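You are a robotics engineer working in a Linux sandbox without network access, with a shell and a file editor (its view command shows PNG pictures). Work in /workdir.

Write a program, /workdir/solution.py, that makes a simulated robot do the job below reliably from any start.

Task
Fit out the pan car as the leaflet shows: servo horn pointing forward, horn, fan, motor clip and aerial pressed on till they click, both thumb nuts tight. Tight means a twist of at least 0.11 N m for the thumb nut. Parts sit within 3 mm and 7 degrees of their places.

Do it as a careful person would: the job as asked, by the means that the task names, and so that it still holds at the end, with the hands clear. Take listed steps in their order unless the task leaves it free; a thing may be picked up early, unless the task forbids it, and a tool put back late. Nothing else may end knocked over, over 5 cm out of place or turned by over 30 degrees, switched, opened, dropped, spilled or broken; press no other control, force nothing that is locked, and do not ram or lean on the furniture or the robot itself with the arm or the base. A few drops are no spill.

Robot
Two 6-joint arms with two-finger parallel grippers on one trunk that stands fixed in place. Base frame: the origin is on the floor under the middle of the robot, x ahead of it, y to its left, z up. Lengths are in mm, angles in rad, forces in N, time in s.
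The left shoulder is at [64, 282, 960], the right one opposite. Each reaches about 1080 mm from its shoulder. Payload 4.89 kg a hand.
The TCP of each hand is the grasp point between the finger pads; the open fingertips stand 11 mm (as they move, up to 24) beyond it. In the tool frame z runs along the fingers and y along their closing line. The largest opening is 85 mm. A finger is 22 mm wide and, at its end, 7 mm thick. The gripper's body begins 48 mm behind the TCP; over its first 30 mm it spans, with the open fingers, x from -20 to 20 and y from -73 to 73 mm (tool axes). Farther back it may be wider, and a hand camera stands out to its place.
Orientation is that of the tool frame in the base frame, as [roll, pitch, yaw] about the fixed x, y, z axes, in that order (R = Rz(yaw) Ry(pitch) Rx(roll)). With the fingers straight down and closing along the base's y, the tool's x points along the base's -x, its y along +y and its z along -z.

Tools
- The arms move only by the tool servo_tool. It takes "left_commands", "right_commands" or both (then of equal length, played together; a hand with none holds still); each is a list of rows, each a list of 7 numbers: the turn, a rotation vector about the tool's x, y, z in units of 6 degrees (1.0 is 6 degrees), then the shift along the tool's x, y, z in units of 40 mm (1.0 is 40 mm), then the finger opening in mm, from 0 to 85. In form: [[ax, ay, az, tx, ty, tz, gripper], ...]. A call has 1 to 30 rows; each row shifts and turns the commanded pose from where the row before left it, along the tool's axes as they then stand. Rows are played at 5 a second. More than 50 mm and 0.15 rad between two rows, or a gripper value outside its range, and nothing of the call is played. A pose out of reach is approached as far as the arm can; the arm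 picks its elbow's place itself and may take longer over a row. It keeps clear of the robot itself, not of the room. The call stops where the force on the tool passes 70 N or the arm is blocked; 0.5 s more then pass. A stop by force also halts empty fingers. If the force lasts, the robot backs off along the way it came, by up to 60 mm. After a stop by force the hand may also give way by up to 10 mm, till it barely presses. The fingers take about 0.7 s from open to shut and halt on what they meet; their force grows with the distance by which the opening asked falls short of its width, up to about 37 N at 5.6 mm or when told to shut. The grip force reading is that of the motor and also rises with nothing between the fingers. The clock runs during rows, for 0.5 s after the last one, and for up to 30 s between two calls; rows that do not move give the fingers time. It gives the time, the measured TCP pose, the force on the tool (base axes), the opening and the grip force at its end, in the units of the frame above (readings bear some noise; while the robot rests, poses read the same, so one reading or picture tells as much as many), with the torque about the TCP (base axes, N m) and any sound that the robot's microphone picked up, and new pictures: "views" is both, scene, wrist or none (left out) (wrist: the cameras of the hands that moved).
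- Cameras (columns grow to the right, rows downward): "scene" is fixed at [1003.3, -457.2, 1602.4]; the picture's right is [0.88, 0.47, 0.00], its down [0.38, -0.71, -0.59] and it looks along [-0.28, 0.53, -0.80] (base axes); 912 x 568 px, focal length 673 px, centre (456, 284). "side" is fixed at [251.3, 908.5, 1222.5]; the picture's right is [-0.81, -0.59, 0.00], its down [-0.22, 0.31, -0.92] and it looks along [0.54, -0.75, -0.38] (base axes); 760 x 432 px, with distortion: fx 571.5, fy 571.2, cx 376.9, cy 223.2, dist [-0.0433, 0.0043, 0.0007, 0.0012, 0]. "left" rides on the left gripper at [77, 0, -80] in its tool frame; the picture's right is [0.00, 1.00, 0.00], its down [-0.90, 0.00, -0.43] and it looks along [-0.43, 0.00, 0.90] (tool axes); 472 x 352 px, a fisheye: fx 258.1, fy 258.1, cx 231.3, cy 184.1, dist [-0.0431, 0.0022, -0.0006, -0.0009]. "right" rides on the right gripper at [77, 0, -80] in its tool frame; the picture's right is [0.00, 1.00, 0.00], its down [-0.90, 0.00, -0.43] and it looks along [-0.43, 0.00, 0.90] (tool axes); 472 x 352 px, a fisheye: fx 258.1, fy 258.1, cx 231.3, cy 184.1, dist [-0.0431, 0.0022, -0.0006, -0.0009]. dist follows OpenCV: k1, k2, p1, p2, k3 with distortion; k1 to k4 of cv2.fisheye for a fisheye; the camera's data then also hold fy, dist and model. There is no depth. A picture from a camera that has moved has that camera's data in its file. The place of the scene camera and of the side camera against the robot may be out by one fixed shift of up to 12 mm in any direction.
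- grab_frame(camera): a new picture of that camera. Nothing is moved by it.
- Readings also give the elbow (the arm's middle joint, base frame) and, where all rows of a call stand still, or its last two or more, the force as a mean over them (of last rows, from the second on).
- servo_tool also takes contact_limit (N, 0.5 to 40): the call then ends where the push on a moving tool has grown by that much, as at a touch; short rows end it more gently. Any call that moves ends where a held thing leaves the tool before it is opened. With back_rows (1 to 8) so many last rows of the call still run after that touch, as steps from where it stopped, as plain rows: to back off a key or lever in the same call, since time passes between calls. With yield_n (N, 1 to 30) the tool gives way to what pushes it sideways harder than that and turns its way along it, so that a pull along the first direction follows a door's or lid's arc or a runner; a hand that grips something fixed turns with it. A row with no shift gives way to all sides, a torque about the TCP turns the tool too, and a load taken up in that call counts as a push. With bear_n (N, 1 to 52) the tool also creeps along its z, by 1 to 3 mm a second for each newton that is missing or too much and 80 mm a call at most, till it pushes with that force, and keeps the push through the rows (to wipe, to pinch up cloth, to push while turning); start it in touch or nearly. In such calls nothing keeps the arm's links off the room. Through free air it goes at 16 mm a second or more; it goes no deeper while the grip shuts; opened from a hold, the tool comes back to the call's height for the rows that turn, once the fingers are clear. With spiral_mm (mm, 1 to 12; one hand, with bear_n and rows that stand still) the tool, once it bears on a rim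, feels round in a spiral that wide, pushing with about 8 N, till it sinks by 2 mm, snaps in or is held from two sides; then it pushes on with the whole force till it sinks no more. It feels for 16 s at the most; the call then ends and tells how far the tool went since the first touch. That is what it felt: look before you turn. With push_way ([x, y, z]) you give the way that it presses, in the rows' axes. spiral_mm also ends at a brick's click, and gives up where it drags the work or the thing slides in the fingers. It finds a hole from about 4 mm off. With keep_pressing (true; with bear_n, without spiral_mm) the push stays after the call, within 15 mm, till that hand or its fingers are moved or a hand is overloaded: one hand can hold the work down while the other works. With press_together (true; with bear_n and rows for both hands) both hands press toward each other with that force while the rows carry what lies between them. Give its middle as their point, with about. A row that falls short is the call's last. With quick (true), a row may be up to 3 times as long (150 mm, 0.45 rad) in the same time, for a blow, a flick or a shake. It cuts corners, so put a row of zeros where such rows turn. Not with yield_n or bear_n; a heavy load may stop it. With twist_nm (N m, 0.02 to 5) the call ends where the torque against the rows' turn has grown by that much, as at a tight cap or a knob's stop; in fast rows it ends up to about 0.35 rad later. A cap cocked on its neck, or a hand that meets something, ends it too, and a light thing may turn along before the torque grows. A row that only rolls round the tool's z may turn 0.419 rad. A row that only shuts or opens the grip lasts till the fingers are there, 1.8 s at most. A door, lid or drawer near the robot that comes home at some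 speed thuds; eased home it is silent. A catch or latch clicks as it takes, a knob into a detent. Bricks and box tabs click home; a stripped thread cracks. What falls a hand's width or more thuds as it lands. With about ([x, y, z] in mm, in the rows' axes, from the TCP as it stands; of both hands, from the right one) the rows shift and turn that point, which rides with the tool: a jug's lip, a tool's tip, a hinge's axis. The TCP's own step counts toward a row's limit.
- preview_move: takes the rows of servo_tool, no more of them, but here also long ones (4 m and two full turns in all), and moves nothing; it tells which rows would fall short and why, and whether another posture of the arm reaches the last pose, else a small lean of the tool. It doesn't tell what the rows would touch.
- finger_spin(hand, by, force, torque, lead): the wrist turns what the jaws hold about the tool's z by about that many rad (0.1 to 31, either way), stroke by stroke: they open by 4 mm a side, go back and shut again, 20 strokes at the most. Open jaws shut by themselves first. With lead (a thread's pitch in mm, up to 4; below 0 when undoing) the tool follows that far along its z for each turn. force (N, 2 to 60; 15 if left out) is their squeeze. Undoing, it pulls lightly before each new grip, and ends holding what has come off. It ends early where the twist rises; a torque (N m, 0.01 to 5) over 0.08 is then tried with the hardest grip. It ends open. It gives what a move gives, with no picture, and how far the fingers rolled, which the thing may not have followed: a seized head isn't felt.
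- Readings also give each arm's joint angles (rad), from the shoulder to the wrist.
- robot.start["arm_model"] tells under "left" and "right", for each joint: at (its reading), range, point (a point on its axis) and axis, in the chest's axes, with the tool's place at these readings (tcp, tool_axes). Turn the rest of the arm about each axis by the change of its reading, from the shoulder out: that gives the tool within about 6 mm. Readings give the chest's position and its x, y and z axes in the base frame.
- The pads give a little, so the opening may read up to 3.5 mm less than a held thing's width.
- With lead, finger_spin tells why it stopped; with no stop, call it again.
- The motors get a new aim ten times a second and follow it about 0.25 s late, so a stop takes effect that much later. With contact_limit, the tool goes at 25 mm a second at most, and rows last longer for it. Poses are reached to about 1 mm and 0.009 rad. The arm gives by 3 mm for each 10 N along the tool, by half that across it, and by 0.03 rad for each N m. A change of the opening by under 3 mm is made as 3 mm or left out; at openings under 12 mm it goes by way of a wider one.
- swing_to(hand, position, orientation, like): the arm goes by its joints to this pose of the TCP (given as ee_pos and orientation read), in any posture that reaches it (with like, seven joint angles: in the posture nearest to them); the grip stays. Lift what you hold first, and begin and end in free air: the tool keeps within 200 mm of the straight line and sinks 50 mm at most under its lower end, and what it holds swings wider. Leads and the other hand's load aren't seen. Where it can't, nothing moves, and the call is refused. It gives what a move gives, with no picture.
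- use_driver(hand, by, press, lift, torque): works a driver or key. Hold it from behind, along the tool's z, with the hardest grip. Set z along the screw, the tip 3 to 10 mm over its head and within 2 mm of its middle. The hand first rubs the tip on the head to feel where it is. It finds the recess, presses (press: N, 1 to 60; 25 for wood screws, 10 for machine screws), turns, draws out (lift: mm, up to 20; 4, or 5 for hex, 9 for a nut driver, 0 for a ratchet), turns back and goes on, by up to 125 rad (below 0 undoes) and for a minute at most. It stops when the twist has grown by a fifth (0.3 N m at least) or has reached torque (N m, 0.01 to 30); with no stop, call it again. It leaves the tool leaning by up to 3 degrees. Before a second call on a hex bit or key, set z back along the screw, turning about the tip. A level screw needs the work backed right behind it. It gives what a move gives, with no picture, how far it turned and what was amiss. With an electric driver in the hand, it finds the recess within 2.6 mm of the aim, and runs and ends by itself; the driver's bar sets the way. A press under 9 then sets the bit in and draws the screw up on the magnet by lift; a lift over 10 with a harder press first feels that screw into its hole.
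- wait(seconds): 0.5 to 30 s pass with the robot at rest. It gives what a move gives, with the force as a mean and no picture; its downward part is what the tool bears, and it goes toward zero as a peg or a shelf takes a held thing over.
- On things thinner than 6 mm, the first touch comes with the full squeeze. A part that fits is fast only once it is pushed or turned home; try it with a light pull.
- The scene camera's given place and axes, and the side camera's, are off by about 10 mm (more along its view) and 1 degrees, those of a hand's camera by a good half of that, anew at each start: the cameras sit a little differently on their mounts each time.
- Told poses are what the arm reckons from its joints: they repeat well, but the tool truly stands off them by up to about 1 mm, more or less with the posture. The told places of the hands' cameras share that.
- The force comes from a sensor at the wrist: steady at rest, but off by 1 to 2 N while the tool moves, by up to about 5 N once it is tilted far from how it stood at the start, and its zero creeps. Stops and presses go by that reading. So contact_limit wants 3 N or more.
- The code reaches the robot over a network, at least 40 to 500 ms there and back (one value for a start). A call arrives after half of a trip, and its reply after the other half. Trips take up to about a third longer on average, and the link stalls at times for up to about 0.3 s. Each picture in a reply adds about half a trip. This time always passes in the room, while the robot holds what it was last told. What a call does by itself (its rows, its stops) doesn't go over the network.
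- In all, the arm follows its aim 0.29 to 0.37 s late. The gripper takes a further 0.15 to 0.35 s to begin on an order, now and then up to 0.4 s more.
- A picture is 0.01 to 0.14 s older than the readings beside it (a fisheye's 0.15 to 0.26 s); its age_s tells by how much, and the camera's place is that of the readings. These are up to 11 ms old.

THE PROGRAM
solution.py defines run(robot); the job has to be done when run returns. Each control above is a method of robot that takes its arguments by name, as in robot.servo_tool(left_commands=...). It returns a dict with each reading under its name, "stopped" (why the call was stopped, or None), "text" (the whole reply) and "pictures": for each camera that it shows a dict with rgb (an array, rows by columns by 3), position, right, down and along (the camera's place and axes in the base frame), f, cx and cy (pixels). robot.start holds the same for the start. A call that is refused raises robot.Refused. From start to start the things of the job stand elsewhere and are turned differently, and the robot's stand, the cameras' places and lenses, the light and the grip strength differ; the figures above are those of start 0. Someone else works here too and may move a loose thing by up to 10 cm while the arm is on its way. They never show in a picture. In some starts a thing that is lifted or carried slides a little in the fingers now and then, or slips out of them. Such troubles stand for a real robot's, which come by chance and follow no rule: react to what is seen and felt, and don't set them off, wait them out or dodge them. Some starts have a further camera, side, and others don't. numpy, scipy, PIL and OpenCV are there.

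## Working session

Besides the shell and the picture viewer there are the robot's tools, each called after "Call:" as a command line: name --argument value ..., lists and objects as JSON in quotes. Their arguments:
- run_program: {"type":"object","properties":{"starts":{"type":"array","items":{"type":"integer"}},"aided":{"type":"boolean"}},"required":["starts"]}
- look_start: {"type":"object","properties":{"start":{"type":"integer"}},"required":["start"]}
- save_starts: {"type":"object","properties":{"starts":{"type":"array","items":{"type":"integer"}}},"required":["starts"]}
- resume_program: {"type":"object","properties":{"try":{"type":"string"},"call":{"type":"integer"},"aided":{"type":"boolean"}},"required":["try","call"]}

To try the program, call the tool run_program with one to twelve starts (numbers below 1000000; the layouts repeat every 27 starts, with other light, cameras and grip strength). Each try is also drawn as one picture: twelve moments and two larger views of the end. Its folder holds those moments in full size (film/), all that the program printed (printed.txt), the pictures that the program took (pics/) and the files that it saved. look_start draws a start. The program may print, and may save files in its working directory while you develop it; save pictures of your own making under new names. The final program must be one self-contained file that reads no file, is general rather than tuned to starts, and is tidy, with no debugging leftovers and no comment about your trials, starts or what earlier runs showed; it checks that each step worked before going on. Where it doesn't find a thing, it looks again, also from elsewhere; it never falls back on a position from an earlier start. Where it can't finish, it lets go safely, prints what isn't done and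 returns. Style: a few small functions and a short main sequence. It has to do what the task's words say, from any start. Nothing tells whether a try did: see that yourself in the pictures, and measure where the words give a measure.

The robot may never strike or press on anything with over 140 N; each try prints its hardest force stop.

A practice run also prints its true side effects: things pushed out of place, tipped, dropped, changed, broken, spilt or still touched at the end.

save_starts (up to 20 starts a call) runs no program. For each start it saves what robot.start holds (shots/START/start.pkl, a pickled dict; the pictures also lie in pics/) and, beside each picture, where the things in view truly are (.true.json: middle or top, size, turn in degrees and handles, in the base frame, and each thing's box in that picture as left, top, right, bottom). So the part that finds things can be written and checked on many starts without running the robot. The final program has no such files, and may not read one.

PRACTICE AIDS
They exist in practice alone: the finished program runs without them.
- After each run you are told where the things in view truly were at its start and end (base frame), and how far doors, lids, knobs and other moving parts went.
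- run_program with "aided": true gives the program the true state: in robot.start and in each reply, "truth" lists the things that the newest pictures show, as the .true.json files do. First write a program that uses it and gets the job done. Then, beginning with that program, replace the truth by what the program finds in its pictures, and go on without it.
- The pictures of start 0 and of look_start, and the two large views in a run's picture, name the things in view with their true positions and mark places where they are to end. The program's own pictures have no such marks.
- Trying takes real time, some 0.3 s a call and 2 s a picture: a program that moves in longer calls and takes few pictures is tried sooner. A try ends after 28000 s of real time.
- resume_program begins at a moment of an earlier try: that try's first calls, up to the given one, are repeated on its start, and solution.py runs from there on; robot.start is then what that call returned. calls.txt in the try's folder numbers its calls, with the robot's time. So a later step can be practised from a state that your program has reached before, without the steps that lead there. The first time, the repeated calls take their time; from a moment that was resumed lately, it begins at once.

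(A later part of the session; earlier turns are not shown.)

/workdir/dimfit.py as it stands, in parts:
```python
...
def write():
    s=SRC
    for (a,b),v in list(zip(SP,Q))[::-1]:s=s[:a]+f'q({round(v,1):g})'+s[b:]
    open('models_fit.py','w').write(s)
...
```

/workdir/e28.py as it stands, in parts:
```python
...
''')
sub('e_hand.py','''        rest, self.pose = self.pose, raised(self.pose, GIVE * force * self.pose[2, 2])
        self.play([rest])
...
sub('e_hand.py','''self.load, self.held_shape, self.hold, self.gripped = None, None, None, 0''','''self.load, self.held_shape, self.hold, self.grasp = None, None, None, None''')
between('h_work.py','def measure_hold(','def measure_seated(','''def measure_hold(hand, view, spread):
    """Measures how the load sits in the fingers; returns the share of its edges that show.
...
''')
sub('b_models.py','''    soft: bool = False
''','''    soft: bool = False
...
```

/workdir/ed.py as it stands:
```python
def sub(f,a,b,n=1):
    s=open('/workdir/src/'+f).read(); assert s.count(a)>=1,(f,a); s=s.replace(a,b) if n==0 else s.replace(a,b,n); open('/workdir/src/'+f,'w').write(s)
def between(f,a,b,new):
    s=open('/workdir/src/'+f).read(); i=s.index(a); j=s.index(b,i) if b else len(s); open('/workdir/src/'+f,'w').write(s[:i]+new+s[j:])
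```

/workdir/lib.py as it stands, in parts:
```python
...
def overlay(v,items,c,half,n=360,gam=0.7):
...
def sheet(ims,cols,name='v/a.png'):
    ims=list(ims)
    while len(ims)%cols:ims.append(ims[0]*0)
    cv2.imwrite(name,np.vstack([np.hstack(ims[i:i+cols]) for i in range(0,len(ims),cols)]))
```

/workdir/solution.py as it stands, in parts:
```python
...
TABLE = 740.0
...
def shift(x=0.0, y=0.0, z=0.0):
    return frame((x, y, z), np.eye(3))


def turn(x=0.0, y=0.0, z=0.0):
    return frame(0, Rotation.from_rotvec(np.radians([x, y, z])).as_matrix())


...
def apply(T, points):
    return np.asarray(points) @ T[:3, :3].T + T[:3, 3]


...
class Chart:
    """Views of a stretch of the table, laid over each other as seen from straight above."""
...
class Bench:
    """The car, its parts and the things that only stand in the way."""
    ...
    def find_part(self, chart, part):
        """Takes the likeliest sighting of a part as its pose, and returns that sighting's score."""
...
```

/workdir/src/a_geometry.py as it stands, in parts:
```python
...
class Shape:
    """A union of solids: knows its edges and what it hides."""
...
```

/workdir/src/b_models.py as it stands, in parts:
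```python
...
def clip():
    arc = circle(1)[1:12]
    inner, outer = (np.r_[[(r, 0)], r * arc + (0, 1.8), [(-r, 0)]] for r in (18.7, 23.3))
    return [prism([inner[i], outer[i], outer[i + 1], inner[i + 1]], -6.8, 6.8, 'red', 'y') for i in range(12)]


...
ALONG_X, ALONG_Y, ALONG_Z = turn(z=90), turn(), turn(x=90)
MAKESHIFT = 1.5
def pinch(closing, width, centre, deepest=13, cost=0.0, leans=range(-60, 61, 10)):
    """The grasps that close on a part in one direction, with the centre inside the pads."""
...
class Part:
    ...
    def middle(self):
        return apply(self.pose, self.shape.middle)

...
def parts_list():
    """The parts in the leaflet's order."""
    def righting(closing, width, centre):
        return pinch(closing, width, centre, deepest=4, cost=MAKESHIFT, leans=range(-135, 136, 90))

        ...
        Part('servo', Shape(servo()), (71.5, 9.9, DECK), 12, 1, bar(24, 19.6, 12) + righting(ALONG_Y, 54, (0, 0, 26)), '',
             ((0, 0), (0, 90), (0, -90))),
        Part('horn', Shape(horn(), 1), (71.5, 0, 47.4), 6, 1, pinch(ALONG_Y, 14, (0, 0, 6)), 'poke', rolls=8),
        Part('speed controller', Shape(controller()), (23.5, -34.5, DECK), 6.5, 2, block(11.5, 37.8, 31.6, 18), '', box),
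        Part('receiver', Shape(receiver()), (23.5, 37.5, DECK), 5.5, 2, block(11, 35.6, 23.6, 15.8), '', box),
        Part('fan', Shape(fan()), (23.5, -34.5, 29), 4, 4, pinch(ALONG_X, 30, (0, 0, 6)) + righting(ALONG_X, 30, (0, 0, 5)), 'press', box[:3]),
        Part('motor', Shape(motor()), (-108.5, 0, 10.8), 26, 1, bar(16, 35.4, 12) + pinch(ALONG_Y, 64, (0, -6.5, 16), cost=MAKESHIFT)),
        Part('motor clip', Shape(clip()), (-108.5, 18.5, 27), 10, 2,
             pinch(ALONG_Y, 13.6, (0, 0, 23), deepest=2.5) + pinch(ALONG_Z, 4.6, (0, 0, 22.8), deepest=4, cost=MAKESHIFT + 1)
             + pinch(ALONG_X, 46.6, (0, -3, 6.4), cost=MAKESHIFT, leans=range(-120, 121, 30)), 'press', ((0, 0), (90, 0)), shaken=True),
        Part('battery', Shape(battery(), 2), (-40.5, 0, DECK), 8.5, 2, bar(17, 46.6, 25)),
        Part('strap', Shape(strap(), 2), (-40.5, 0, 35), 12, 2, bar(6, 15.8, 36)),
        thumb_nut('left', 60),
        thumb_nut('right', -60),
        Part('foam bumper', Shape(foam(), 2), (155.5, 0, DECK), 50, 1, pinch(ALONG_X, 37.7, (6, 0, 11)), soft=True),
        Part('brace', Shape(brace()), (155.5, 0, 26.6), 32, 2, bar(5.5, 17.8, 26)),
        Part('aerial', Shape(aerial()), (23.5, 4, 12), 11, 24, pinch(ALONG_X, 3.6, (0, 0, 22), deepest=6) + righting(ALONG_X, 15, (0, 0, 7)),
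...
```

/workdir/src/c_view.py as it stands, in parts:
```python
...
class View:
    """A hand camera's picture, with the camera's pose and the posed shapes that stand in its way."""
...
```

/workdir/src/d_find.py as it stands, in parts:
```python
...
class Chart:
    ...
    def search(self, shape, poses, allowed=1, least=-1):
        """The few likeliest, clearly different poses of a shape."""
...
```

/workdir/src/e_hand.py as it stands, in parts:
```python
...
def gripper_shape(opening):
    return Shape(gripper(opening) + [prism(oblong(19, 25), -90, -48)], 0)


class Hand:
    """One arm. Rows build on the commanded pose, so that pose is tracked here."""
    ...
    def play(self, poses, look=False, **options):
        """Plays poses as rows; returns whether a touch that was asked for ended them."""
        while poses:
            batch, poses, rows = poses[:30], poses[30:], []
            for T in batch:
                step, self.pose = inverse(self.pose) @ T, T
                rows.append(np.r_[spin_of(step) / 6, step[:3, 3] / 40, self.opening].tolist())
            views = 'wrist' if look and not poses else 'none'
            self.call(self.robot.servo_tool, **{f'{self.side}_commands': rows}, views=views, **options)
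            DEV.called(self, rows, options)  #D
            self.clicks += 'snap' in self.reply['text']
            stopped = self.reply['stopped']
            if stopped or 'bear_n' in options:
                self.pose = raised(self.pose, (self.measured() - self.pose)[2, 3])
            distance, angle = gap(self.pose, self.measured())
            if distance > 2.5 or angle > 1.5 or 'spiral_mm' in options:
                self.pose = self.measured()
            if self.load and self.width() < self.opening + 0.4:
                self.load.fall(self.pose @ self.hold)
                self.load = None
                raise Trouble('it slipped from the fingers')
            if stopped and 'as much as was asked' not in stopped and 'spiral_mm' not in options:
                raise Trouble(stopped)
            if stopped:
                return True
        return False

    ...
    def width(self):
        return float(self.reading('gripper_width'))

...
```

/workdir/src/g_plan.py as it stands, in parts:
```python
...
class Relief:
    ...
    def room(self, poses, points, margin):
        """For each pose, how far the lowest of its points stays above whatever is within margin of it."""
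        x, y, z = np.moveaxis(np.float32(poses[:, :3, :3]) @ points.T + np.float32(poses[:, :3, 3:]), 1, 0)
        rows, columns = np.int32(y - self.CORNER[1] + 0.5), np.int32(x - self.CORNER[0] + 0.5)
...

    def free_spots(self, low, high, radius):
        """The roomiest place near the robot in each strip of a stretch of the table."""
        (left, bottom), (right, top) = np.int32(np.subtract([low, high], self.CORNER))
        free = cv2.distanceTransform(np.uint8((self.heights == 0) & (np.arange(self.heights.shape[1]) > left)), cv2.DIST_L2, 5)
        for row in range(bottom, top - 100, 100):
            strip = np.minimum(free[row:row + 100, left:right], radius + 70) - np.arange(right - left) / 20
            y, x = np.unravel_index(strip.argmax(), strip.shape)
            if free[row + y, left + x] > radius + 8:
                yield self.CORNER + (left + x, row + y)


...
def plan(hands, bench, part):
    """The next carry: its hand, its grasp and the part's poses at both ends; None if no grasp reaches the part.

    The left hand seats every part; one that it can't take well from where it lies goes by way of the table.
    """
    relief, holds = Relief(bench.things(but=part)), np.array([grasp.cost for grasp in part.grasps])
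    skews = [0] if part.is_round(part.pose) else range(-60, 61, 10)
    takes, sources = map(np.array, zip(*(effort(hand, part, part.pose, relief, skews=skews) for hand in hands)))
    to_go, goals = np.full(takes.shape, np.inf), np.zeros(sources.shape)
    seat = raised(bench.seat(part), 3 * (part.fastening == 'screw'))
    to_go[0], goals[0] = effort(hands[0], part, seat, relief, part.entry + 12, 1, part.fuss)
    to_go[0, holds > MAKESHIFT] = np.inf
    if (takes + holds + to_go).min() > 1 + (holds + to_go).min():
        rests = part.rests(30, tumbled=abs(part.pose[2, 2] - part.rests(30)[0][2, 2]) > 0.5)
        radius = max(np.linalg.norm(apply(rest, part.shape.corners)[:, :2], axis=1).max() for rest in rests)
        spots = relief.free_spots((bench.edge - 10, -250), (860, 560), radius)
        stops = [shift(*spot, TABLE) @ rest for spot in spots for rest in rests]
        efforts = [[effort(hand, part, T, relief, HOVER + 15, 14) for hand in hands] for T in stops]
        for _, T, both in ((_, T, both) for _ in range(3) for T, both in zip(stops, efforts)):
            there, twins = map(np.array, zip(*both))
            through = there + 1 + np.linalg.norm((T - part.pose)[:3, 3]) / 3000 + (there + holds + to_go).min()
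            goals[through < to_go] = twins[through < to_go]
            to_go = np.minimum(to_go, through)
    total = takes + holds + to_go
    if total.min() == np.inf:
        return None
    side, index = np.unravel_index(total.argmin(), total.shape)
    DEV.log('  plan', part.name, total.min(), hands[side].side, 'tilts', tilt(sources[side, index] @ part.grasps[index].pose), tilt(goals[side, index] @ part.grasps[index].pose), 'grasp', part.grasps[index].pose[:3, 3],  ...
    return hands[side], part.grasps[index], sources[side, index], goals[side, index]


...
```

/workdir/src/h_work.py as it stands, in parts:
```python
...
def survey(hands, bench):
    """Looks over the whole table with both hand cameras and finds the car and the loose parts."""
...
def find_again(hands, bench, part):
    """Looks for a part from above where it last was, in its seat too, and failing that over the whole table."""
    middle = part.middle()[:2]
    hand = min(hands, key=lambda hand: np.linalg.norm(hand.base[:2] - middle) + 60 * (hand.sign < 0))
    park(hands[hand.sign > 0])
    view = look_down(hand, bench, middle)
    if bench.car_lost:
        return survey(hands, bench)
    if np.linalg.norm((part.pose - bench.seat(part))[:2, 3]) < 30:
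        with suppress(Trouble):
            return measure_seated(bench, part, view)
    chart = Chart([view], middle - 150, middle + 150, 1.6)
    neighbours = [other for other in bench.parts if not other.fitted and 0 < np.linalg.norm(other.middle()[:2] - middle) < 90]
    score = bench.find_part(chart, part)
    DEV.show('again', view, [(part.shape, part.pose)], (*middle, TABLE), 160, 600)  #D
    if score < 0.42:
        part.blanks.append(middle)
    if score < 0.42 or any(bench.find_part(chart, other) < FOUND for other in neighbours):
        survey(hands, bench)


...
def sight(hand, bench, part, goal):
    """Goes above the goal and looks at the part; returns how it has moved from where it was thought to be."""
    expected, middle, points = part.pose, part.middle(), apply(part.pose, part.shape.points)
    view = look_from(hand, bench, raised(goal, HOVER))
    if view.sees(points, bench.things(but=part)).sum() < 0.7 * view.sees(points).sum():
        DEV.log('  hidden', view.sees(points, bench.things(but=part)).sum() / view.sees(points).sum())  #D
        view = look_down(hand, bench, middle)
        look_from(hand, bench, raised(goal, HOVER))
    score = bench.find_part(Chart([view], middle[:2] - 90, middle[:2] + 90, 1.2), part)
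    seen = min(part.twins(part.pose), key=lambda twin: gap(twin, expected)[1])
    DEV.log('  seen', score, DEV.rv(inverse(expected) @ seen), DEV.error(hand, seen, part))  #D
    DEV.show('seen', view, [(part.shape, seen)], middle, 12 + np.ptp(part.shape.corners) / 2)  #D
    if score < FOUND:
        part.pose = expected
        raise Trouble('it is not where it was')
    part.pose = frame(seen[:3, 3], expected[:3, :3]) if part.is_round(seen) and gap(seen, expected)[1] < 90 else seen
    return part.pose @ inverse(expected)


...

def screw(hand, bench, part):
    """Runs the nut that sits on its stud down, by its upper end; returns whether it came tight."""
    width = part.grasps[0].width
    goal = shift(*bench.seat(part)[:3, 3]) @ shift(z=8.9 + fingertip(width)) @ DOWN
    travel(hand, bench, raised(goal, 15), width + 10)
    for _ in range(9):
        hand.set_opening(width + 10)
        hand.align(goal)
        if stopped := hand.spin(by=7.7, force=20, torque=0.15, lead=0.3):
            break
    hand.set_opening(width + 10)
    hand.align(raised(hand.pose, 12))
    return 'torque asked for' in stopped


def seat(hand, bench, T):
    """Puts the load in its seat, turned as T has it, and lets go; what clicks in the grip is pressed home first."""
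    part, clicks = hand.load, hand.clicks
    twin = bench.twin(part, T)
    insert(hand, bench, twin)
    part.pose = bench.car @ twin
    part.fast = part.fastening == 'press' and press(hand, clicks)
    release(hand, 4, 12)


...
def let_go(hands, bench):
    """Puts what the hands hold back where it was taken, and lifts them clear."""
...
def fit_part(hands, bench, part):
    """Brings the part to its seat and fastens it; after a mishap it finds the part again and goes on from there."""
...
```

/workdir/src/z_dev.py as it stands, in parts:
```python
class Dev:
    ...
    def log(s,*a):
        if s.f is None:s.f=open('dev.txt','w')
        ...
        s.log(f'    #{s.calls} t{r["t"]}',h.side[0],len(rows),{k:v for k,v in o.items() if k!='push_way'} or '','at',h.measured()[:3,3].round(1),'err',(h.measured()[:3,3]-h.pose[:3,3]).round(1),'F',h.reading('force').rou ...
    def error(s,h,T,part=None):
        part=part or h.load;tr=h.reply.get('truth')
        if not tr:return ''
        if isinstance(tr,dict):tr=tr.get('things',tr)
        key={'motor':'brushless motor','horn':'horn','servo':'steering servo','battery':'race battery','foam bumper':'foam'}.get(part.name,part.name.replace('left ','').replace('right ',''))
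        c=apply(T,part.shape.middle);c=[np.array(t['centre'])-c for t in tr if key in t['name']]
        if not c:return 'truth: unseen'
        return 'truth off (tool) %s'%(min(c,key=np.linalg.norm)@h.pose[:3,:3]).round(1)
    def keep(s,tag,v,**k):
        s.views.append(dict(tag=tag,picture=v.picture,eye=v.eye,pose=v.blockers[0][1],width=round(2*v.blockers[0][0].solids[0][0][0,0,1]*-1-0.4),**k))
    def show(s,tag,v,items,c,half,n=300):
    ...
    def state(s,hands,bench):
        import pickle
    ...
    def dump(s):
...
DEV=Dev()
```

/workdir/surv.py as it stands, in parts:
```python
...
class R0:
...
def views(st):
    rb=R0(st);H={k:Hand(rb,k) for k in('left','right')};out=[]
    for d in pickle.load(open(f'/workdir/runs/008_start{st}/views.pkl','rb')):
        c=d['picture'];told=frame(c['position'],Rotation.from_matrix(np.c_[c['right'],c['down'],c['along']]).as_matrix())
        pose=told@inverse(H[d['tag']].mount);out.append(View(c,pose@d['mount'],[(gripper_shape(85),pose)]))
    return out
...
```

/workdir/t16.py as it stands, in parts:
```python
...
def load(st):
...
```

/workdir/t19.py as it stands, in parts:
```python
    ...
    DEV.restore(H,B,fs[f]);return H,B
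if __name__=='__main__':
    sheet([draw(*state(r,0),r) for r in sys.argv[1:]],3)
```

View /workdir/v/a.png

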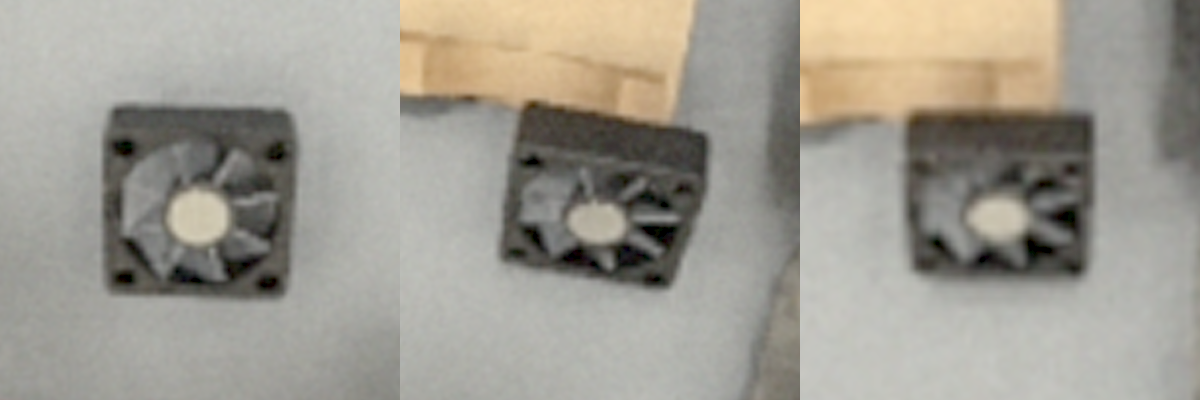

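```bash
cd /workdir; cat > e29.py <<'EOF'
from ed import *
# grasps
sub('b_models.py','leans=range(-135, 136, 90))','leans=range(-135, 181, 45))')
sub('b_models.py','pinch(ALONG_Z, 4.6, (0, 0, 22.8), deepest=4','pinch(ALONG_Z, 7.8, (0, 0, 21.2), deepest=4')
# crowded parts go by way of free table
sub('g_plan.py','''    def free_spots(self''','''    def crowds(self, shape, T):
        """Whether anything lies under or against the shape."""
        return self.room(shift(z=TABLE)[None], np.float32(apply(T, shape.points) * (1, 1, 0)), 1)[0] < 0

    def free_spots(self''')
sub('g_plan.py','''    The left hand seats every part; one that it can't take well from where it lies goes by way of the table.
''','''    The left hand seats every part. One that it can't take well goes by way of a free place on the table,
    and so does one that may lean on something.
''')
sub('g_plan.py','''    to_go[0, holds > MAKESHIFT] = np.inf
    if (takes + holds + to_go).min() > 1 + (holds + to_go).min():
''','''    crowded = relief.crowds(part.shape, part.pose)
    to_go[0, (holds > MAKESHIFT) | crowded] = np.inf
    if crowded or (takes + holds + to_go).min() > 1 + (holds + to_go).min():
''')
sub('g_plan.py','''            through = there + 1 + np.linalg.norm((T - part.pose)[:3, 3]) / 3000 + (there + holds + to_go).min()
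''','''            through = there + 1 + np.linalg.norm((T - part.pose)[:3, 3]) / 3000 + (0 if crowded else (there + holds + to_go).min())
''')
sub('g_plan.py',"""DEV.log('  plan', part.name, total.min(),""","""DEV.log('  plan', part.name, 'CROWDED' * int(crowded), total.min(),""")
sub('e_hand.py','''            if self.load and self.width() < self.opening + 0.4:''','''            if self.load and (self.width() < self.opening + 0.4 or 'left the tool' in (stopped or '')):''')
# dev drops
sub('e_hand.py','''            views = 'wrist' if look and not poses else 'none'
''','''            views = 'wrist' if look and not poses else 'none'
            rows = DEV.drop(self, rows, options)  #D
''')
sub('h_work.py','''    score = bench.find_part(chart, part)
    DEV.show('again\'''','''    DEV.scene('lost', view, hand, bench, part)  #D
    score = bench.find_part(chart, part)
    DEV.log('  again', score, DEV.error(hand, part.pose, part))  #D
    DEV.show('again\'''')
sub('h_work.py','''    score = bench.find_part(Chart([view], middle[:2] - 90''','''    DEV.scene('near', view, hand, bench, part)  #D
    score = bench.find_part(Chart([view], middle[:2] - 90''')
sub('z_dev.py','''    def keep(s''','''    stress=False;dropped=set();fuse=None
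    def drop(s,h,rows,o):
        if not s.stress or not h.load or o or h.load.name in s.dropped:return rows
        if s.fuse is None:s.fuse=int(s.rng.integers(2,s.span))
        if s.fuse>=len(rows):s.fuse-=len(rows);return rows
        k=s.fuse;s.fuse=None;s.dropped.add(h.load.name);w=min(h.grasp.width+12,85);s.log('  DROP',h.load.name,k,len(rows))
        rows=(rows+[[0]*7]*3)[:k+3]
        return (rows[:k]+[r[:6]+[w] for r in rows[k:]]+[[0]*6+[w]]*2+[[0]*7]*5)[:30]
    def true(s,h,part,T):
        tr=h.reply.get('truth') or []
        if isinstance(tr,dict):tr=tr.get('things',tr)
        key={'motor':'brushless motor','horn':'horn','servo':'steering servo','battery':'race battery','foam bumper':'foam'}.get(part.name,part.name.replace('left ','').replace('right ',''))
        c=apply(T,part.shape.middle)
        return min([t for t in tr if key in t['name']],key=lambda t:np.linalg.norm(t['centre']-c),default=None)
    def scene(s,tag,v,h,bench,part):
        if part.shaken:s.keep(tag,v,name=part.name,truth=s.true(h,part,part.pose),car=bench.car,edge=bench.edge,by=[T for _,T in bench.bystanders],parts=[(p.pose,p.fitted) for p in bench.parts],blanks=list(part.blanks),call=s.calls)
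    def keep(s''')
between('z_dev.py','    def error(s','    stress=','''    def error(s,h,T,part=None):
        part=part or h.load;t=s.true(h,part,T)
        if not t:return ''
        return 'truth off (tool) %s tilt %s/%d'%(((t['centre']-apply(T,part.shape.middle))@h.pose[:3,:3]).round(1),t.get('tilt',0),np.degrees(np.arccos(np.clip(T[2,2],-1,1))))
''')
open('/workdir/m3.py','w').write('''

def screw(hand, bench, part):
    return True

def run(robot):
    import traceback
    hands, bench = [Hand(robot, 'left'), Hand(robot, 'right')], Bench()
    DEV.stress=True;DEV.rng=np.random.default_rng(int(robot.start['pictures']['left']['rgb'].sum()));DEV.span=20;DEV.most=5
    needs={'horn':'servo','fan':'speed controller','motor clip':'motor','strap':'battery','left thumb nut':'strap','right thumb nut':'strap','brace':'foam bumper'}
    survey(hands, bench);by={p.name:p for p in bench.parts};import builtins;say=builtins.print;builtins.print=lambda *a,**k:say(*a,**k) if k else None
    for part in bench.parts:
        if part.name in needs and not by[needs[part.name]].fitted:continue
        DEV.log('==', part.name); DEV.state(hands, bench); DEV.troubles=0;DEV.fuse=None
        try:
            if 'nut' in part.name:
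                part.seat=part.seat[:2]+(41,)
            fit_part(hands, bench, part)
        except Trouble as t:
            say('FAILED',part.name,t);DEV.log('FAILED',part.name);let_go(hands,bench)
        except Exception:
            say(traceback.format_exc()[-300:]); DEV.log(traceback.format_exc());break
    DEV.log('== END');DEV.dump()
''')
EOF
python3 e29.py; ./build.sh m3.py; python3 -c "import ast;ast.parse(open('solution.py').read())"; export OMP_NUM_THREADS=1; cat > t28.py <<'EOF'
from t19 import *
import time
DEV.log=print
H,B=state('028_start32',-1)
fan=[p for p in B.parts if p.name=='fan'][0];fan.shaken=True
for T in(shift(818.5,0.5,750)@turn(x=180),shift(818.5,0.5,740)):
    fan.pose=T;t=time.time();plan(H,B,fan);print(time.time()-t)
EOF
python3 t28.py
```

```text
  plan fan CROWDED 2.9997812118341303 left tilts 0.0 0.0 grasp [ -0.    -6.   -16.21] to [708. -50. 750.]
2.233933210372925
  plan fan CROWDED 1.792557175437377 left tilts 9.999999999999975 9.999999999999975 grasp [ 0.    9.85 27.32] to [708. -50. 740.]
0.7993664741516113
```

Call:
run_program --starts '[38,39,40,41]' --aided true

```text
start 38: the program ran to its end; ended at 1477 s after 436 calls; force stops 0; side effects: none; picture: runs/029_start38/film.png
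truly, at the start (base frame, mm): pan car chassis middle [853.0, 269.0, 769.0], turned -94.0 degrees; steering servo middle [738.0, 608.0, 761.0], turned -116.0 degrees; radio receiver middle [692.0, 381.0, 748.0], turned 163.0 degrees; speed controller middle [690.0, 82.0, 752.0], turned -9.0 degrees; lap transponder middle [682.0, 251.0, 747.0], turned -79.0 degrees; short race battery middle [896.0, 9.0, 752.0], turned -36.0 degrees; battery strap middle [995.0, 225.0, 745.0], turned -4.0 degrees; foam bumper middle [897.0, 513.0, 749.0], turned -86.0 degrees; bumper brace middle [666.0, 480.0, 744.0], turned 172.0 degrees; brushless motor middle [840.0, -231.0, 758.0], turned 61.0 degrees; servo horn middle [849.0, 590.0, 745.0], turned -150.0 degrees; cooling fan middle [807.0, -71.0, 745.0], turned 6.0 degrees; motor clip middle [767.0, -145.0, 747.0], turned 126.0 degrees; aerial mast middle [684.0, 556.0, 782.0], turned -79.0 degrees; thumb nut middle [662.0, -56.0, 746.0], turned 174.0 degrees; thumb nut middle [681.0, 152.0, 746.0], turned 139.0 degrees
truly, at the end (base frame, mm): pan car chassis middle [854.0, 269.0, 769.0], turned -94.0 degrees; steering servo middle [849.0, 341.0, 770.0], turned -94.0 degrees; radio receiver middle [818.0, 295.0, 757.0], turned 86.0 degrees; speed controller middle [890.0, 290.0, 761.0], turned -94.0 degrees; lap transponder middle [862.0, 383.0, 767.0], turned -94.0 degrees; short race battery middle [768.0, -125.0, 763.0], turned -57.0 degrees; battery strap middle [995.0, 225.0, 745.0], turned -4.0 degrees; foam bumper middle [865.0, 429.0, 758.0], turned -94.0 degrees; bumper brace middle [865.0, 424.0, 771.0], turned -94.0 degrees; brushless motor middle [853.0, 160.0, 769.0], turned -94.0 degrees; servo horn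 middle [860.0, 349.0, 792.0], turned -93.0 degrees; cooling fan middle [890.0, 290.0, 774.0], turned -3.0 degrees; motor clip middle [828.0, 162.0, 780.0], turned -94.0 degrees; aerial mast middle [852.0, 292.0, 794.0], turned 180.0 degrees; thumb nut middle [662.0, -56.0, 746.0], turned 174.0 degrees; thumb nut middle [681.0, 152.0, 746.0], turned 139.0 degrees
FAILED battery it is not where it was

start 39: the program ran to its end; ended at 1558 s after 415 calls; force stops 0; side effects: pc clip on the floor; pc rest was pushed out of place; picture: runs/029_start39/film.png
truly, at the start (base frame, mm): pan car chassis middle [843.0, 227.0, 769.0], turned -91.0 degrees; steering servo middle [791.0, 464.0, 761.0], turned -94.0 degrees; radio receiver middle [645.0, 403.0, 748.0], turned -1.0 degrees; speed controller middle [1001.0, 382.0, 752.0], turned -103.0 degrees; lap transponder middle [1021.0, 437.0, 747.0], turned -21.0 degrees; short race battery middle [686.0, -142.0, 752.0], turned 30.0 degrees; battery strap middle [852.0, -167.0, 745.0], turned 119.0 degrees; foam bumper middle [910.0, 446.0, 749.0], turned -94.0 degrees; bumper brace middle [841.0, 546.0, 744.0], turned 81.0 degrees; brushless motor middle [862.0, -70.0, 758.0], turned 125.0 degrees; servo horn middle [732.0, 527.0, 745.0], turned 55.0 degrees; cooling fan middle [997.0, 277.0, 745.0], turned 64.0 degrees; motor clip middle [651.0, 60.0, 747.0], turned 74.0 degrees; aerial mast middle [642.0, 474.0, 782.0], turned -79.0 degrees; thumb nut middle [657.0, 143.0, 746.0], turned 158.0 degrees; thumb nut middle [705.0, -50.0, 746.0], turned -123.0 degrees
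truly, at the end (base frame, mm): pan car chassis middle [842.0, 227.0, 769.0], turned -90.0 degrees; steering servo middle [969.0, 414.0, 750.0], turned -99.0 degrees; radio receiver middle [805.0, 250.0, 760.0], turned -85.0 degrees; speed controller middle [876.0, 250.0, 761.0], turned 89.0 degrees; lap transponder middle [922.0, 536.0, 747.0], turned -129.0 degrees; short race battery middle [772.0, 12.0, 753.0], turned 76.0 degrees; battery strap middle [852.0, -167.0, 745.0], turned 119.0 degrees; foam bumper middle [844.0, 388.0, 758.0], turned -90.0 degrees; bumper brace middle [843.0, 382.0, 771.0], turned 90.0 degrees; brushless motor middle [847.0, 118.0, 769.0], turned -90.0 degrees; servo horn middle [732.0, 527.0, 745.0], turned 55.0 degrees; cooling fan middle [876.0, 250.0, 774.0], turned 88.0 degrees; motor clip middle [11.0, -420.0, 13.0], turned 35.0 degrees; aerial mast middle [839.0, 250.0, 794.0], turned -106.0 degrees; thumb nut middle [657.0, 143.0, 746.0], turned 158.0 degrees; thumb nut middle [705.0, -50.0, 746.0], turned -123.0 degrees
FAILED transponder the transponder could not be fitted
FAILED servo no grasp reaches it
FAILED motor clip it is not where it was
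FAILED battery no grasp reaches it

start 40: the program ran to its end; ended at 2204 s after 620 calls; force stops 0; side effects: none; picture: runs/029_start40/film.png
truly, at the start (base frame, mm): pan car chassis middle [876.0, 264.0, 769.0], turned -95.0 degrees; steering servo middle [805.0, 494.0, 761.0], turned 40.0 degrees; radio receiver middle [739.0, 498.0, 748.0], turned -160.0 degrees; speed controller middle [688.0, -18.0, 752.0], turned -94.0 degrees; lap transponder middle [660.0, 256.0, 747.0], turned 106.0 degrees; short race battery middle [1007.0, -9.0, 752.0], turned 88.0 degrees; battery strap middle [837.0, -167.0, 745.0], turned 69.0 degrees; foam bumper middle [914.0, 520.0, 749.0], turned 130.0 degrees; bumper brace middle [700.0, 671.0, 744.0], turned -46.0 degrees; brushless motor middle [1059.0, -88.0, 758.0], turned -147.0 degrees; servo horn middle [655.0, 309.0, 745.0], turned -83.0 degrees; cooling fan middle [690.0, -135.0, 745.0], turned -49.0 degrees; motor clip middle [890.0, -93.0, 747.0], turned -82.0 degrees; aerial mast middle [762.0, 553.0, 782.0], turned -70.0 degrees; thumb nut middle [839.0, -29.0, 746.0], turned -112.0 degrees; thumb nut middle [677.0, 123.0, 746.0], turned -80.0 degrees
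truly, at the end (base frame, mm): 
FAILED horn no grasp reaches it
FAILED receiver the receiver could not be fitted
solution.py:622: RuntimeWarning: invalid value encountered in scalar divide
  return (drawn * seen).sum() / np.sqrt((drawn ** 2).sum() * ((seen ** 2).sum() + 0.1 * (drawn ** 2).sum()))
FAILED fan no grasp reaches it
FAILED left thumb nut no grasp reaches it
FAILED right thumb nut no grasp reaches it

start 41: the program ran to its end; ended at 2375 s after 619 calls; force stops 1, the hardest at 97 N; side effects: none; picture: runs/029_start41/film.png
truly, at the start (base frame, mm): pan car chassis middle [845.0, 266.0, 769.0], turned -90.0 degrees; steering servo middle [877.0, 633.0, 761.0], turned -171.0 degrees; radio receiver middle [649.0, 591.0, 748.0], turned 33.0 degrees; speed controller middle [975.0, 249.0, 752.0], turned 94.0 degrees; lap transponder middle [666.0, 364.0, 747.0], turned 59.0 degrees; short race battery middle [1039.0, -43.0, 752.0], turned 137.0 degrees; battery strap middle [814.0, -214.0, 745.0], turned 108.0 degrees; foam bumper middle [861.0, 522.0, 749.0], turned -57.0 degrees; bumper brace middle [800.0, 658.0, 744.0], turned 134.0 degrees; brushless motor middle [873.0, 16.0, 758.0], turned -103.0 degrees; servo horn middle [1033.0, 524.0, 745.0], turned -17.0 degrees; cooling fan middle [656.0, 306.0, 745.0], turned -147.0 degrees; motor clip middle [773.0, -66.0, 747.0], turned 97.0 degrees; aerial mast middle [696.0, 506.0, 782.0], turned -71.0 degrees; thumb nut middle [692.0, 223.0, 746.0], turned -56.0 degrees; thumb nut middle [734.0, -15.0, 746.0], turned -84.0 degrees
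truly, at the end (base frame, mm): pan car chassis middle [773.0, 407.0, 769.0], turned -87.0 degrees; steering servo middle [717.0, 296.0, 761.0], turned -88.0 degrees; radio receiver middle [734.0, 428.0, 757.0], turned 94.0 degrees; speed controller middle [807.0, 432.0, 761.0], turned -87.0 degrees; lap transponder middle [748.0, 476.0, 760.0], turned 82.0 degrees; short race battery middle [776.0, 366.0, 762.0], turned 93.0 degrees; battery strap middle [777.0, 366.0, 780.0], turned 93.0 degrees; foam bumper middle [764.0, 568.0, 758.0], turned -87.0 degrees; bumper brace middle [765.0, 562.0, 771.0], turned 93.0 degrees; brushless motor middle [787.0, 299.0, 769.0], turned -87.0 degrees; servo horn middle [1033.0, 524.0, 745.0], turned -17.0 degrees; cooling fan middle [692.0, 368.0, 745.0], turned -96.0 degrees; motor clip middle [687.0, -97.0, 753.0], turned 153.0 degrees; aerial mast middle [721.0, 459.0, 761.0], turned 16.0 degrees; thumb nut middle [836.0, 370.0, 789.0], turned -40.0 degrees; thumb nut middle [716.0, 363.0, 789.0], turned -39.0 degrees
FAILED transponder no grasp reaches it
FAILED servo it does not go in
FAILED fan it is not where it was
FAILED motor clip the fingers did not shut on it
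FAILED aerial it is not where it was
```

```bash
cd /workdir; cat > slips.py <<'EOF'
import glob,re,sys,numpy as np
for pat in sys.argv[1:]:
  for d in sorted(glob.glob(f'runs/{pat}_*')):
    L=open(d+'/dev.txt').read().split('\n');part=None;t0=None
    def info(l):
        m=re.match(r'\s+#\d+ t([\d.]+) (\w) (\d+) .*?at \[([^\]]*)\]',l)
        return (float(m[1]),int(m[3]),np.array([float(x) for x in m[4].split()])) if m else None
    last=None
    for i,l in enumerate(L):
        if l.startswith('=='):part=l[3:];n=0
        if info(l):last=info(l);ll=l
        if l.startswith('  hold') and (i and 'wide' not in L[i-1]):t0=last;k=0
        if 'TROUBLE' in l and ('slipped' in l or 'left the tool' in l):
            m=re.search(r'stopped in row (\d+)',ll)
            nxt=[x for x in L[i:i+40] if x.startswith(' find '+part)][:1]
            p=re.findall(r'\[([^\]]*)\]',nxt[0])[-1].split() if nxt else []
            print(d[5:],part,'dt %.1f'%(last[0]-t0[0]),'row',m and m[1],'/',last[1],'moved',(last[2]-t0[2]).round(),'landed',(np.array(p[:2],float)-t0[2][:2]).round() if p else '',p[2:5])
EOF
python3 slips.py 016 018 021 022 026 027 028 | grep -v "02[01].*foam\|01.*foam"
```

```text
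016_start0 left thumb nut dt 1.4 row 3 / 3 moved [-0. -0. 42.] landed [-1.  1.] ['740.', '0.', '-0.']
016_start0 right thumb nut dt 5.4 row 2 / 2 moved [-261.   49.    1.] landed [-1. -0.] ['740.', '0.', '-0.']
016_start23 strap dt 1.3 row 3 / 3 moved [-0. -0. 37.] landed [25.  0.] ['740.', '-0.', '0.']
022_start11 motor dt 1.6 row 3 / 3 moved [ 0.  0. 45.] landed [ 6. -2.] ['739.9', '0.', '-0.']
022_start13 battery dt 2.3 row 1 / 11 moved [-3. -0. 44.] landed [6. 2.] ['740.', '0.', '0.']
022_start13 aerial dt 3.6 row 8 / 16 moved [  62. -152.   70.] landed [ 10. -26.] ['740.', '-0.', '-0.']
022_start8 foam bumper dt 14.4 row 8 / 8 moved [  4. -66.  34.] landed  []
027_start16 servo dt 5.3 row 12 / 15 moved [ 45. -76.  48.] landed [ 36. -58.] ['740.', '-0.', '0.']
027_start16 speed controller dt 5.0 row 9 / 14 moved [201.  90.  64.] landed [170. 108.] ['775.46', '178.11', '9.28']
027_start24 foam bumper dt 6.8 row 24 / 28 moved [-344. -651.  132.] landed [-321. -619.] ['740.', '0.', '-0.']
027_start27 motor dt 3.4 row 4 / 8 moved [-8. 30. 33.] landed [-11.  11.] ['739.9', '0.', '0.']
027_start27 strap dt 5.2 row 13 / 16 moved [-108.  -22.   23.] landed [-87. -16.] ['740.', '0.', '0.']
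027_start30 right thumb nut dt 1.7 row 3 / 3 moved [-0.  0. 45.] landed [-1.  1.] ['740.', '0.', '-0.']
028_start32 servo dt 5.5 row 16 / 16 moved [   7. -276.   38.] landed  []
028_start32 speed controller dt 2.3 row 1 / 17 moved [-0. -0. 47.] landed [-1. -1.] ['740.03', '-0.05', '0.09']
028_start32 fan dt 4.2 row 9 / 17 moved [ 64. 224.  60.] landed [ 40. 144.] ['740.', '0.', '0.']
028_start35 motor clip dt 6.3 row 22 / 22 moved [ 72. -51.  17.] landed [84.  5.] ['746.8', '89.46', '11.53']
028_start37 motor clip dt 5.4 row 14 / 28 moved [ 15. -22.  78.] landed [ 25. -86.] ['746.8', '31.4', '-109.09']
028_start57 motor dt 1.6 row 3 / 3 moved [-0. -1. 45.] landed [ -8. -11.] ['739.9', '0.', '-0.']
```

```bash
cd /workdir; cat > drops.py <<'EOF'
import glob,re,sys,numpy as np,pickle
for pat in sys.argv[1:]:
  for d in sorted(glob.glob(f'runs/{pat}*')):
    secs=open(d+'/dev.txt').read().split('\n== ')[1:]
    print(d[5:])
    for s in secs:
        L=s.split('\n');name=L[0]
        if 'DROP' not in s:continue
        ag=[l for l in L if l.startswith('  again')][:1]
        tr=[l.split(name)[-1].strip().replace('it ','').replace('the fingers ','')[:14] for l in L if 'TROUBLE' in l][1:]
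        m=re.search(r'again ([\d.]+) truth off \(tool\) \[(.*)\] tilt (\S+)',ag[0]) if ag else None
        print('  %-8s'%name[:8],'FAIL' if 'FAILED' in s else 'ok  ','CR' if 'CROWDED' in s else '  ',('s%s off %.0f tilt %s'%(m[1],np.linalg.norm([float(x) for x in m[2].split()]),m[3]) if m else ag),'|'.join(tr))
EOF
python3 drops.py 029
```

```text
029_start38
  transpon ok      [] 
  servo    ok      [] 
  horn     ok      s0.71 off 1 tilt 0/0 
  speed co ok      s0.54 off 2 tilt 90/89 
  receiver ok      s0.57 off 1 tilt 0/0 
  fan      ok      [] does not click|does not click
  motor    ok      s0.62 off 2 tilt 6/0 
  motor cl ok      s0.75 off 1 tilt 90/89 
  battery  FAIL CR s0.19 off 235 tilt 90/0 is not where w|is not where w|is not where w|is not where w|is not where w
  foam bum ok      s0.67 off 2 tilt 0/0 
  brace    ok      ['  again 0.64 '] 
  aerial   ok      s0.58 off 1 tilt 0/0 
029_start39
  transpon FAIL    s0.78 off 2 tilt 180/179 no grasp reach
  servo    FAIL    s0.28 off 288 tilt 90/120 does not show |no grasp reach|no grasp reach|no grasp reach|no grasp reach
  speed co ok   CR s0.44 off 2 tilt 0/0 slipped from t
  receiver ok      [] 
  fan      ok      [] does not show 
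  motor    ok      s0.65 off 1 tilt 71/0 slipped from t|slipped from t
  motor cl FAIL CR s0.25 off 1226 tilt 0/21 did not shut o|did not shut o|is not where w|is not where w|is not where w
  battery  FAIL    s0.58 off 1 tilt 0/0 no grasp reach|no grasp reach|no grasp reach|no grasp reach|no grasp reach
  foam bum ok      [] 
  brace    ok      s0.7 off 1 tilt 0/0 
  aerial   ok      s0.59 off 1 tilt 0/0 
029_start40
  transpon ok      [] 
  servo    ok      s0.67 off 1 tilt 90/90 
  horn     FAIL CR s0.61 off 1 tilt 0/0 does not show |no grasp reach|no grasp reach|no grasp reach|no grasp reach
  speed co ok   CR s0.65 off 2 tilt 90/80 is not where w
  receiver FAIL CR s0.67 off 0 tilt 180/179 no grasp reach|no grasp reach|no grasp reach|no grasp reach
  fan      FAIL CR s0.72 off 173 tilt 90/118 no grasp reach|no grasp reach|no grasp reach|no grasp reach|no grasp reach
  motor    ok      s0.67 off 1 tilt 5/0 
  motor cl ok      s0.71 off 4 tilt 90/90 
  battery  ok      [] 
  strap    ok      ['  again 0.49 '] does not go in|does not go in|does not go in|does not go in
  left thu FAIL    s0.62 off 1 tilt 0/0 met something|no grasp reach|met something|no grasp reach|no grasp reach
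  right th FAIL    ['  again 0.68 '] no grasp reach|no grasp reach|no grasp reach|no grasp reach|no grasp reach
  foam bum ok      ['  again 0.75 '] 
  brace    ok      [] 
  aerial   ok   CR ['  again 0.34 '] slipped from t|slipped from t
029_start41
  transpon FAIL    s0.76 off 3 tilt 90/101 does not show |no grasp reach|no grasp reach|no grasp reach|no grasp reach
  servo    FAIL CR s0.5 off 3 tilt 39/26 met something|did not shut o|does not go in|does not go in|does not go in
  speed co ok      s0.45 off 1 tilt 0/0 slipped from t|does not show 
  receiver ok      [] 
  fan      FAIL CR s0.39 off 160 tilt 0/146 no grasp reach|no grasp reach|no grasp reach|no grasp reach|is not where w
  motor    ok      s0.62 off 1 tilt 13/0 
  motor cl FAIL CR s0.49 off 5 tilt 171/0 does not go in|did not shut o|did not shut o|did not shut o|did not shut o
  battery  ok      s0.59 off 1 tilt 0/0 
  strap    ok      s0.62 off 1 tilt 0/0 
  left thu ok      s0.6 off 1 tilt 0/0 
  right th ok      [] 
  foam bum ok      s0.69 off 1 tilt 0/0 
  brace    ok      s0.66 off 2 tilt 0/0 
  aerial   FAIL CR s0.23 off 42 tilt 70/0 met something|no grasp reach|is not where w|is not where w|is not where w
```

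```bash
cd /workdir; cat > rl.sh <<'EOF'
#!/bin/bash
# rl.sh RUN PART : recovery log, terse
d=$(ls -d runs/*$1* | tail -1)
awk -v p="== $2" 'index($0,p)==1{on=1;next} /^== /{on=0} on' $d/dev.txt | grep -E "${P:-plan|seen|again|hold|seated|spiral|CHECK|TROUBLE|snap|nudge|DROP|hidden|limit at}" | sed -E "s/stopped in row [0-9]+ \((left|right) hand\)://; s/; the commanded.*//; s/ +/ /g; s/truth off \(tool\)/tr/; s/\[ /[/g; s/-0\. /0 /g; s/\. / /g; s/ $2//; s/(\.[0-9])[0-9]+ /\1 /g; s/(hold [0-9.]+) \[[^]]*\] \[[^]]*\]/\1/" | cut -c1-${W:-120}
EOF
chmod +x rl.sh; ./rl.sh 029_start39 transponder | head -40; echo; ./rl.sh 029_start39 battery | head -20
```

```text
 plan 0.6 left tilts 10.0 10.0 grasp [-3.7 0 30.42] to [842.3 340.0 760.5 ]
 seen 0.7 [-0.2 -0.5 0 0 0 0.22] tr [-0.4 -0.3 -0.1] tilt 0/0
 hold 0.4 tr [-0.5 -0.1 -0.1] tilt 0/0
 DROP 8 25
 TROUBLE it slipped from the fingers
 again 0.7 tr [-1.5 0.3 -0.3] tilt 180/179
 TROUBLE no grasp reaches it
 again 0.8 tr [-0.8 0.2 -0.3] tilt 180/179
 nudge 14 0.9 [-12.5 21.6 0 ] 10.0
 seen 0.5 [1 -0.2 0 0 0 -1 ] tr [-0.1 0.1 -0.2] tilt 180/179
 nudge 263 0.8 [-19.1 16.0 0 ] 10.0
 seen 0.6 [4.8 4.6 0 0 0 -10.74] 
 nudge 134 0.8 [-12.5 21.6 0 ] 10.0
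 seen 0.6 [-0.2 -0.3 0 0 0 1.81] 
 nudge 414 0.5 [23.4 -8.5 0 ] 0.0
 seen 0.6 [1.0 2.4 0 0 0 -6.55] tr [0.2 0 -0.2] tilt 180/179
 nudge 405 0.5 [19.1 -16.0 0 ] 0.0
 seen 0.7 [-0.2 0.2 0 0 0 -1.98] tr [-0.5 0.2 -0.2] tilt 180/179
 nudge 305 0.8 [-19.1 16.0 0 ] 10.0
 seen 0.7 [0.7 -5.2 0 0 0 -12.28] tr [-0.3 0.1 -0.3] tilt 180/179
 nudge 353 0.8 [-19.1 16.0 0 ] 10.0
 seen 0.7 [-0.1 -0.3 0 0 0 -0.93] tr [0 0.1 -0.2] tilt 180/179
 nudge 433 0.5 [19.1 -16.0 0 ] 0.0
 seen 0.6 [1.0 6.6 0 0 0 -9.08] 
 nudge 455 0.5 [-4.3 -24.6 0 ] 0.0
 seen 0.6 [0.6 0.1 0 0 0 -2.44] 
 nudge 80 0.5 [23.4 -8.5 0 ] 0.0
 seen 0.6 [6.3 -0.0 0 0 0 -21.26] tr [-0.8 0.8 -0.2] tilt 180/179
 nudge 141 0.8 [-19.1 16.0 0 ] 10.0
 seen 0.6 [-0.7 1.0 0 0 0 1.61] tr [-0.2 0.1 -0.2] tilt 180/179
 nudge 356 0.5 [25 0 0.] 0.0
 seen 0.6 [-0.0 4.6 0 0 0 13.39] 
 nudge 326 0.5 [-19.1 16.0 0 ] 0.0
 seen 0.7 [0.3 0.9 0 0 0 2.73] 
 nudge 481 0.5 [-4.3 24.6 0 ] 0.0
 seen 0.6 [-0.0 4.2 0 0 0 4.58] tr [-0.2 0.6 -0.2] tilt 180/179

 plan 0.1 left tilts 0.0 0.1 grasp [0 0 32.68] to [839.8 186.3 748.68]
 seen 0.6 [2.2 0.4 0 0 0 0.54] tr [-1.2 -0.3 0.5] tilt 0/0
 hold 0.4 tr [-0.4 -1 -0.5] tilt 0/0
 DROP 6 18
 TROUBLE it slipped from the fingers
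 again 0.5 tr [-0.8 0.2 -0.6] tilt 0/0
 TROUBLE no grasp reaches it
 again 0.6 tr [0.2 0.7 -0.5] tilt 0/0
 TROUBLE no grasp reaches it
 again 0.6 tr [0.6 0.1 -0.5] tilt 0/0
 TROUBLE no grasp reaches it
 again 0.6 tr [0.4 0.6 -0.5] tilt 0/0
 TROUBLE no grasp reaches it
 again 0.6 tr [0.1 0.3 -0.5] tilt 0/0
 TROUBLE no grasp reaches it
```

```bash
cd /workdir; export OMP_NUM_THREADS=1; cat > scn.py <<'EOF'
from surv import *
import os
def scenes(pat,tags=('lost',)):
    out=[]
    for d in sorted(glob.glob(f'/workdir/runs/{pat}*')):
        if not os.path.exists(d+'/views.pkl'):continue
        for k in pickle.load(open(d+'/views.pkl','rb')):
            if k['tag'] in tags and 'parts' in k:k['run']=os.path.basename(d);out.append(k)
    return out
_P=parts_list();_B=Bench()
def load(k):
    import copy
    B=copy.copy(_B);B.parts=[copy.copy(p) for p in _P];B.car=k['car'];B.edge=k['edge'];B.car_lost=False
    B.bystanders=[(Shape(m(),0),T) for m,T in zip((leaflet,shell,wooden_rest),k['by'])]
    for p,(T,f) in zip(B.parts,k['parts']):p.pose,p.fitted,p.blanks=T,f,[]
    p=[p for p in B.parts if p.name==k['name']][0];p.shaken=True;p.blanks=list(k['blanks'])
    return B,p,View(k['picture'],k['eye'],[(gripper_shape(k['width']),k['pose'])])
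def hands_of(k):
    rb=R0(int(k['run'].split('start')[1]));return [Hand(rb,'left'),Hand(rb,'right')]
def label(im,t):
    cv2.putText(im,t,(3,13),0,0.42,(255,255,0),1,cv2.LINE_AA);return im
if __name__=='__main__':
    S=scenes(sys.argv[1]);ims=[]
    for a in sys.argv[2:]:
        st,name,*i=a.split(':');ks=[k for k in S if k['run'].endswith('start'+st) and k['name'].startswith(name) and (name!='motor' or k['name']=='motor')];k=ks[int(i[0]) if i else -1]
        B,p,v=load(k);t=k['truth'];c=t['centre'] if t else p.middle()
        ims.append(label(overlay(v,[(p.shape,p.pose)],c,75,300,0.6),f"{a} {t and t['centre']} {t and t.get('tilt')}"))
    sheet(ims,min(5,len(ims)))
EOF
python3 scn.py 029 39:battery 39:servo 40:horn 40:receiver 40:fan 40:left 40:right 41:transp 41:servo:0 41:fan:1 "41:motor c:0" "41:motor c" 41:aerial:0 38:battery:0 40:strap:0
```

```text
(no output)
```

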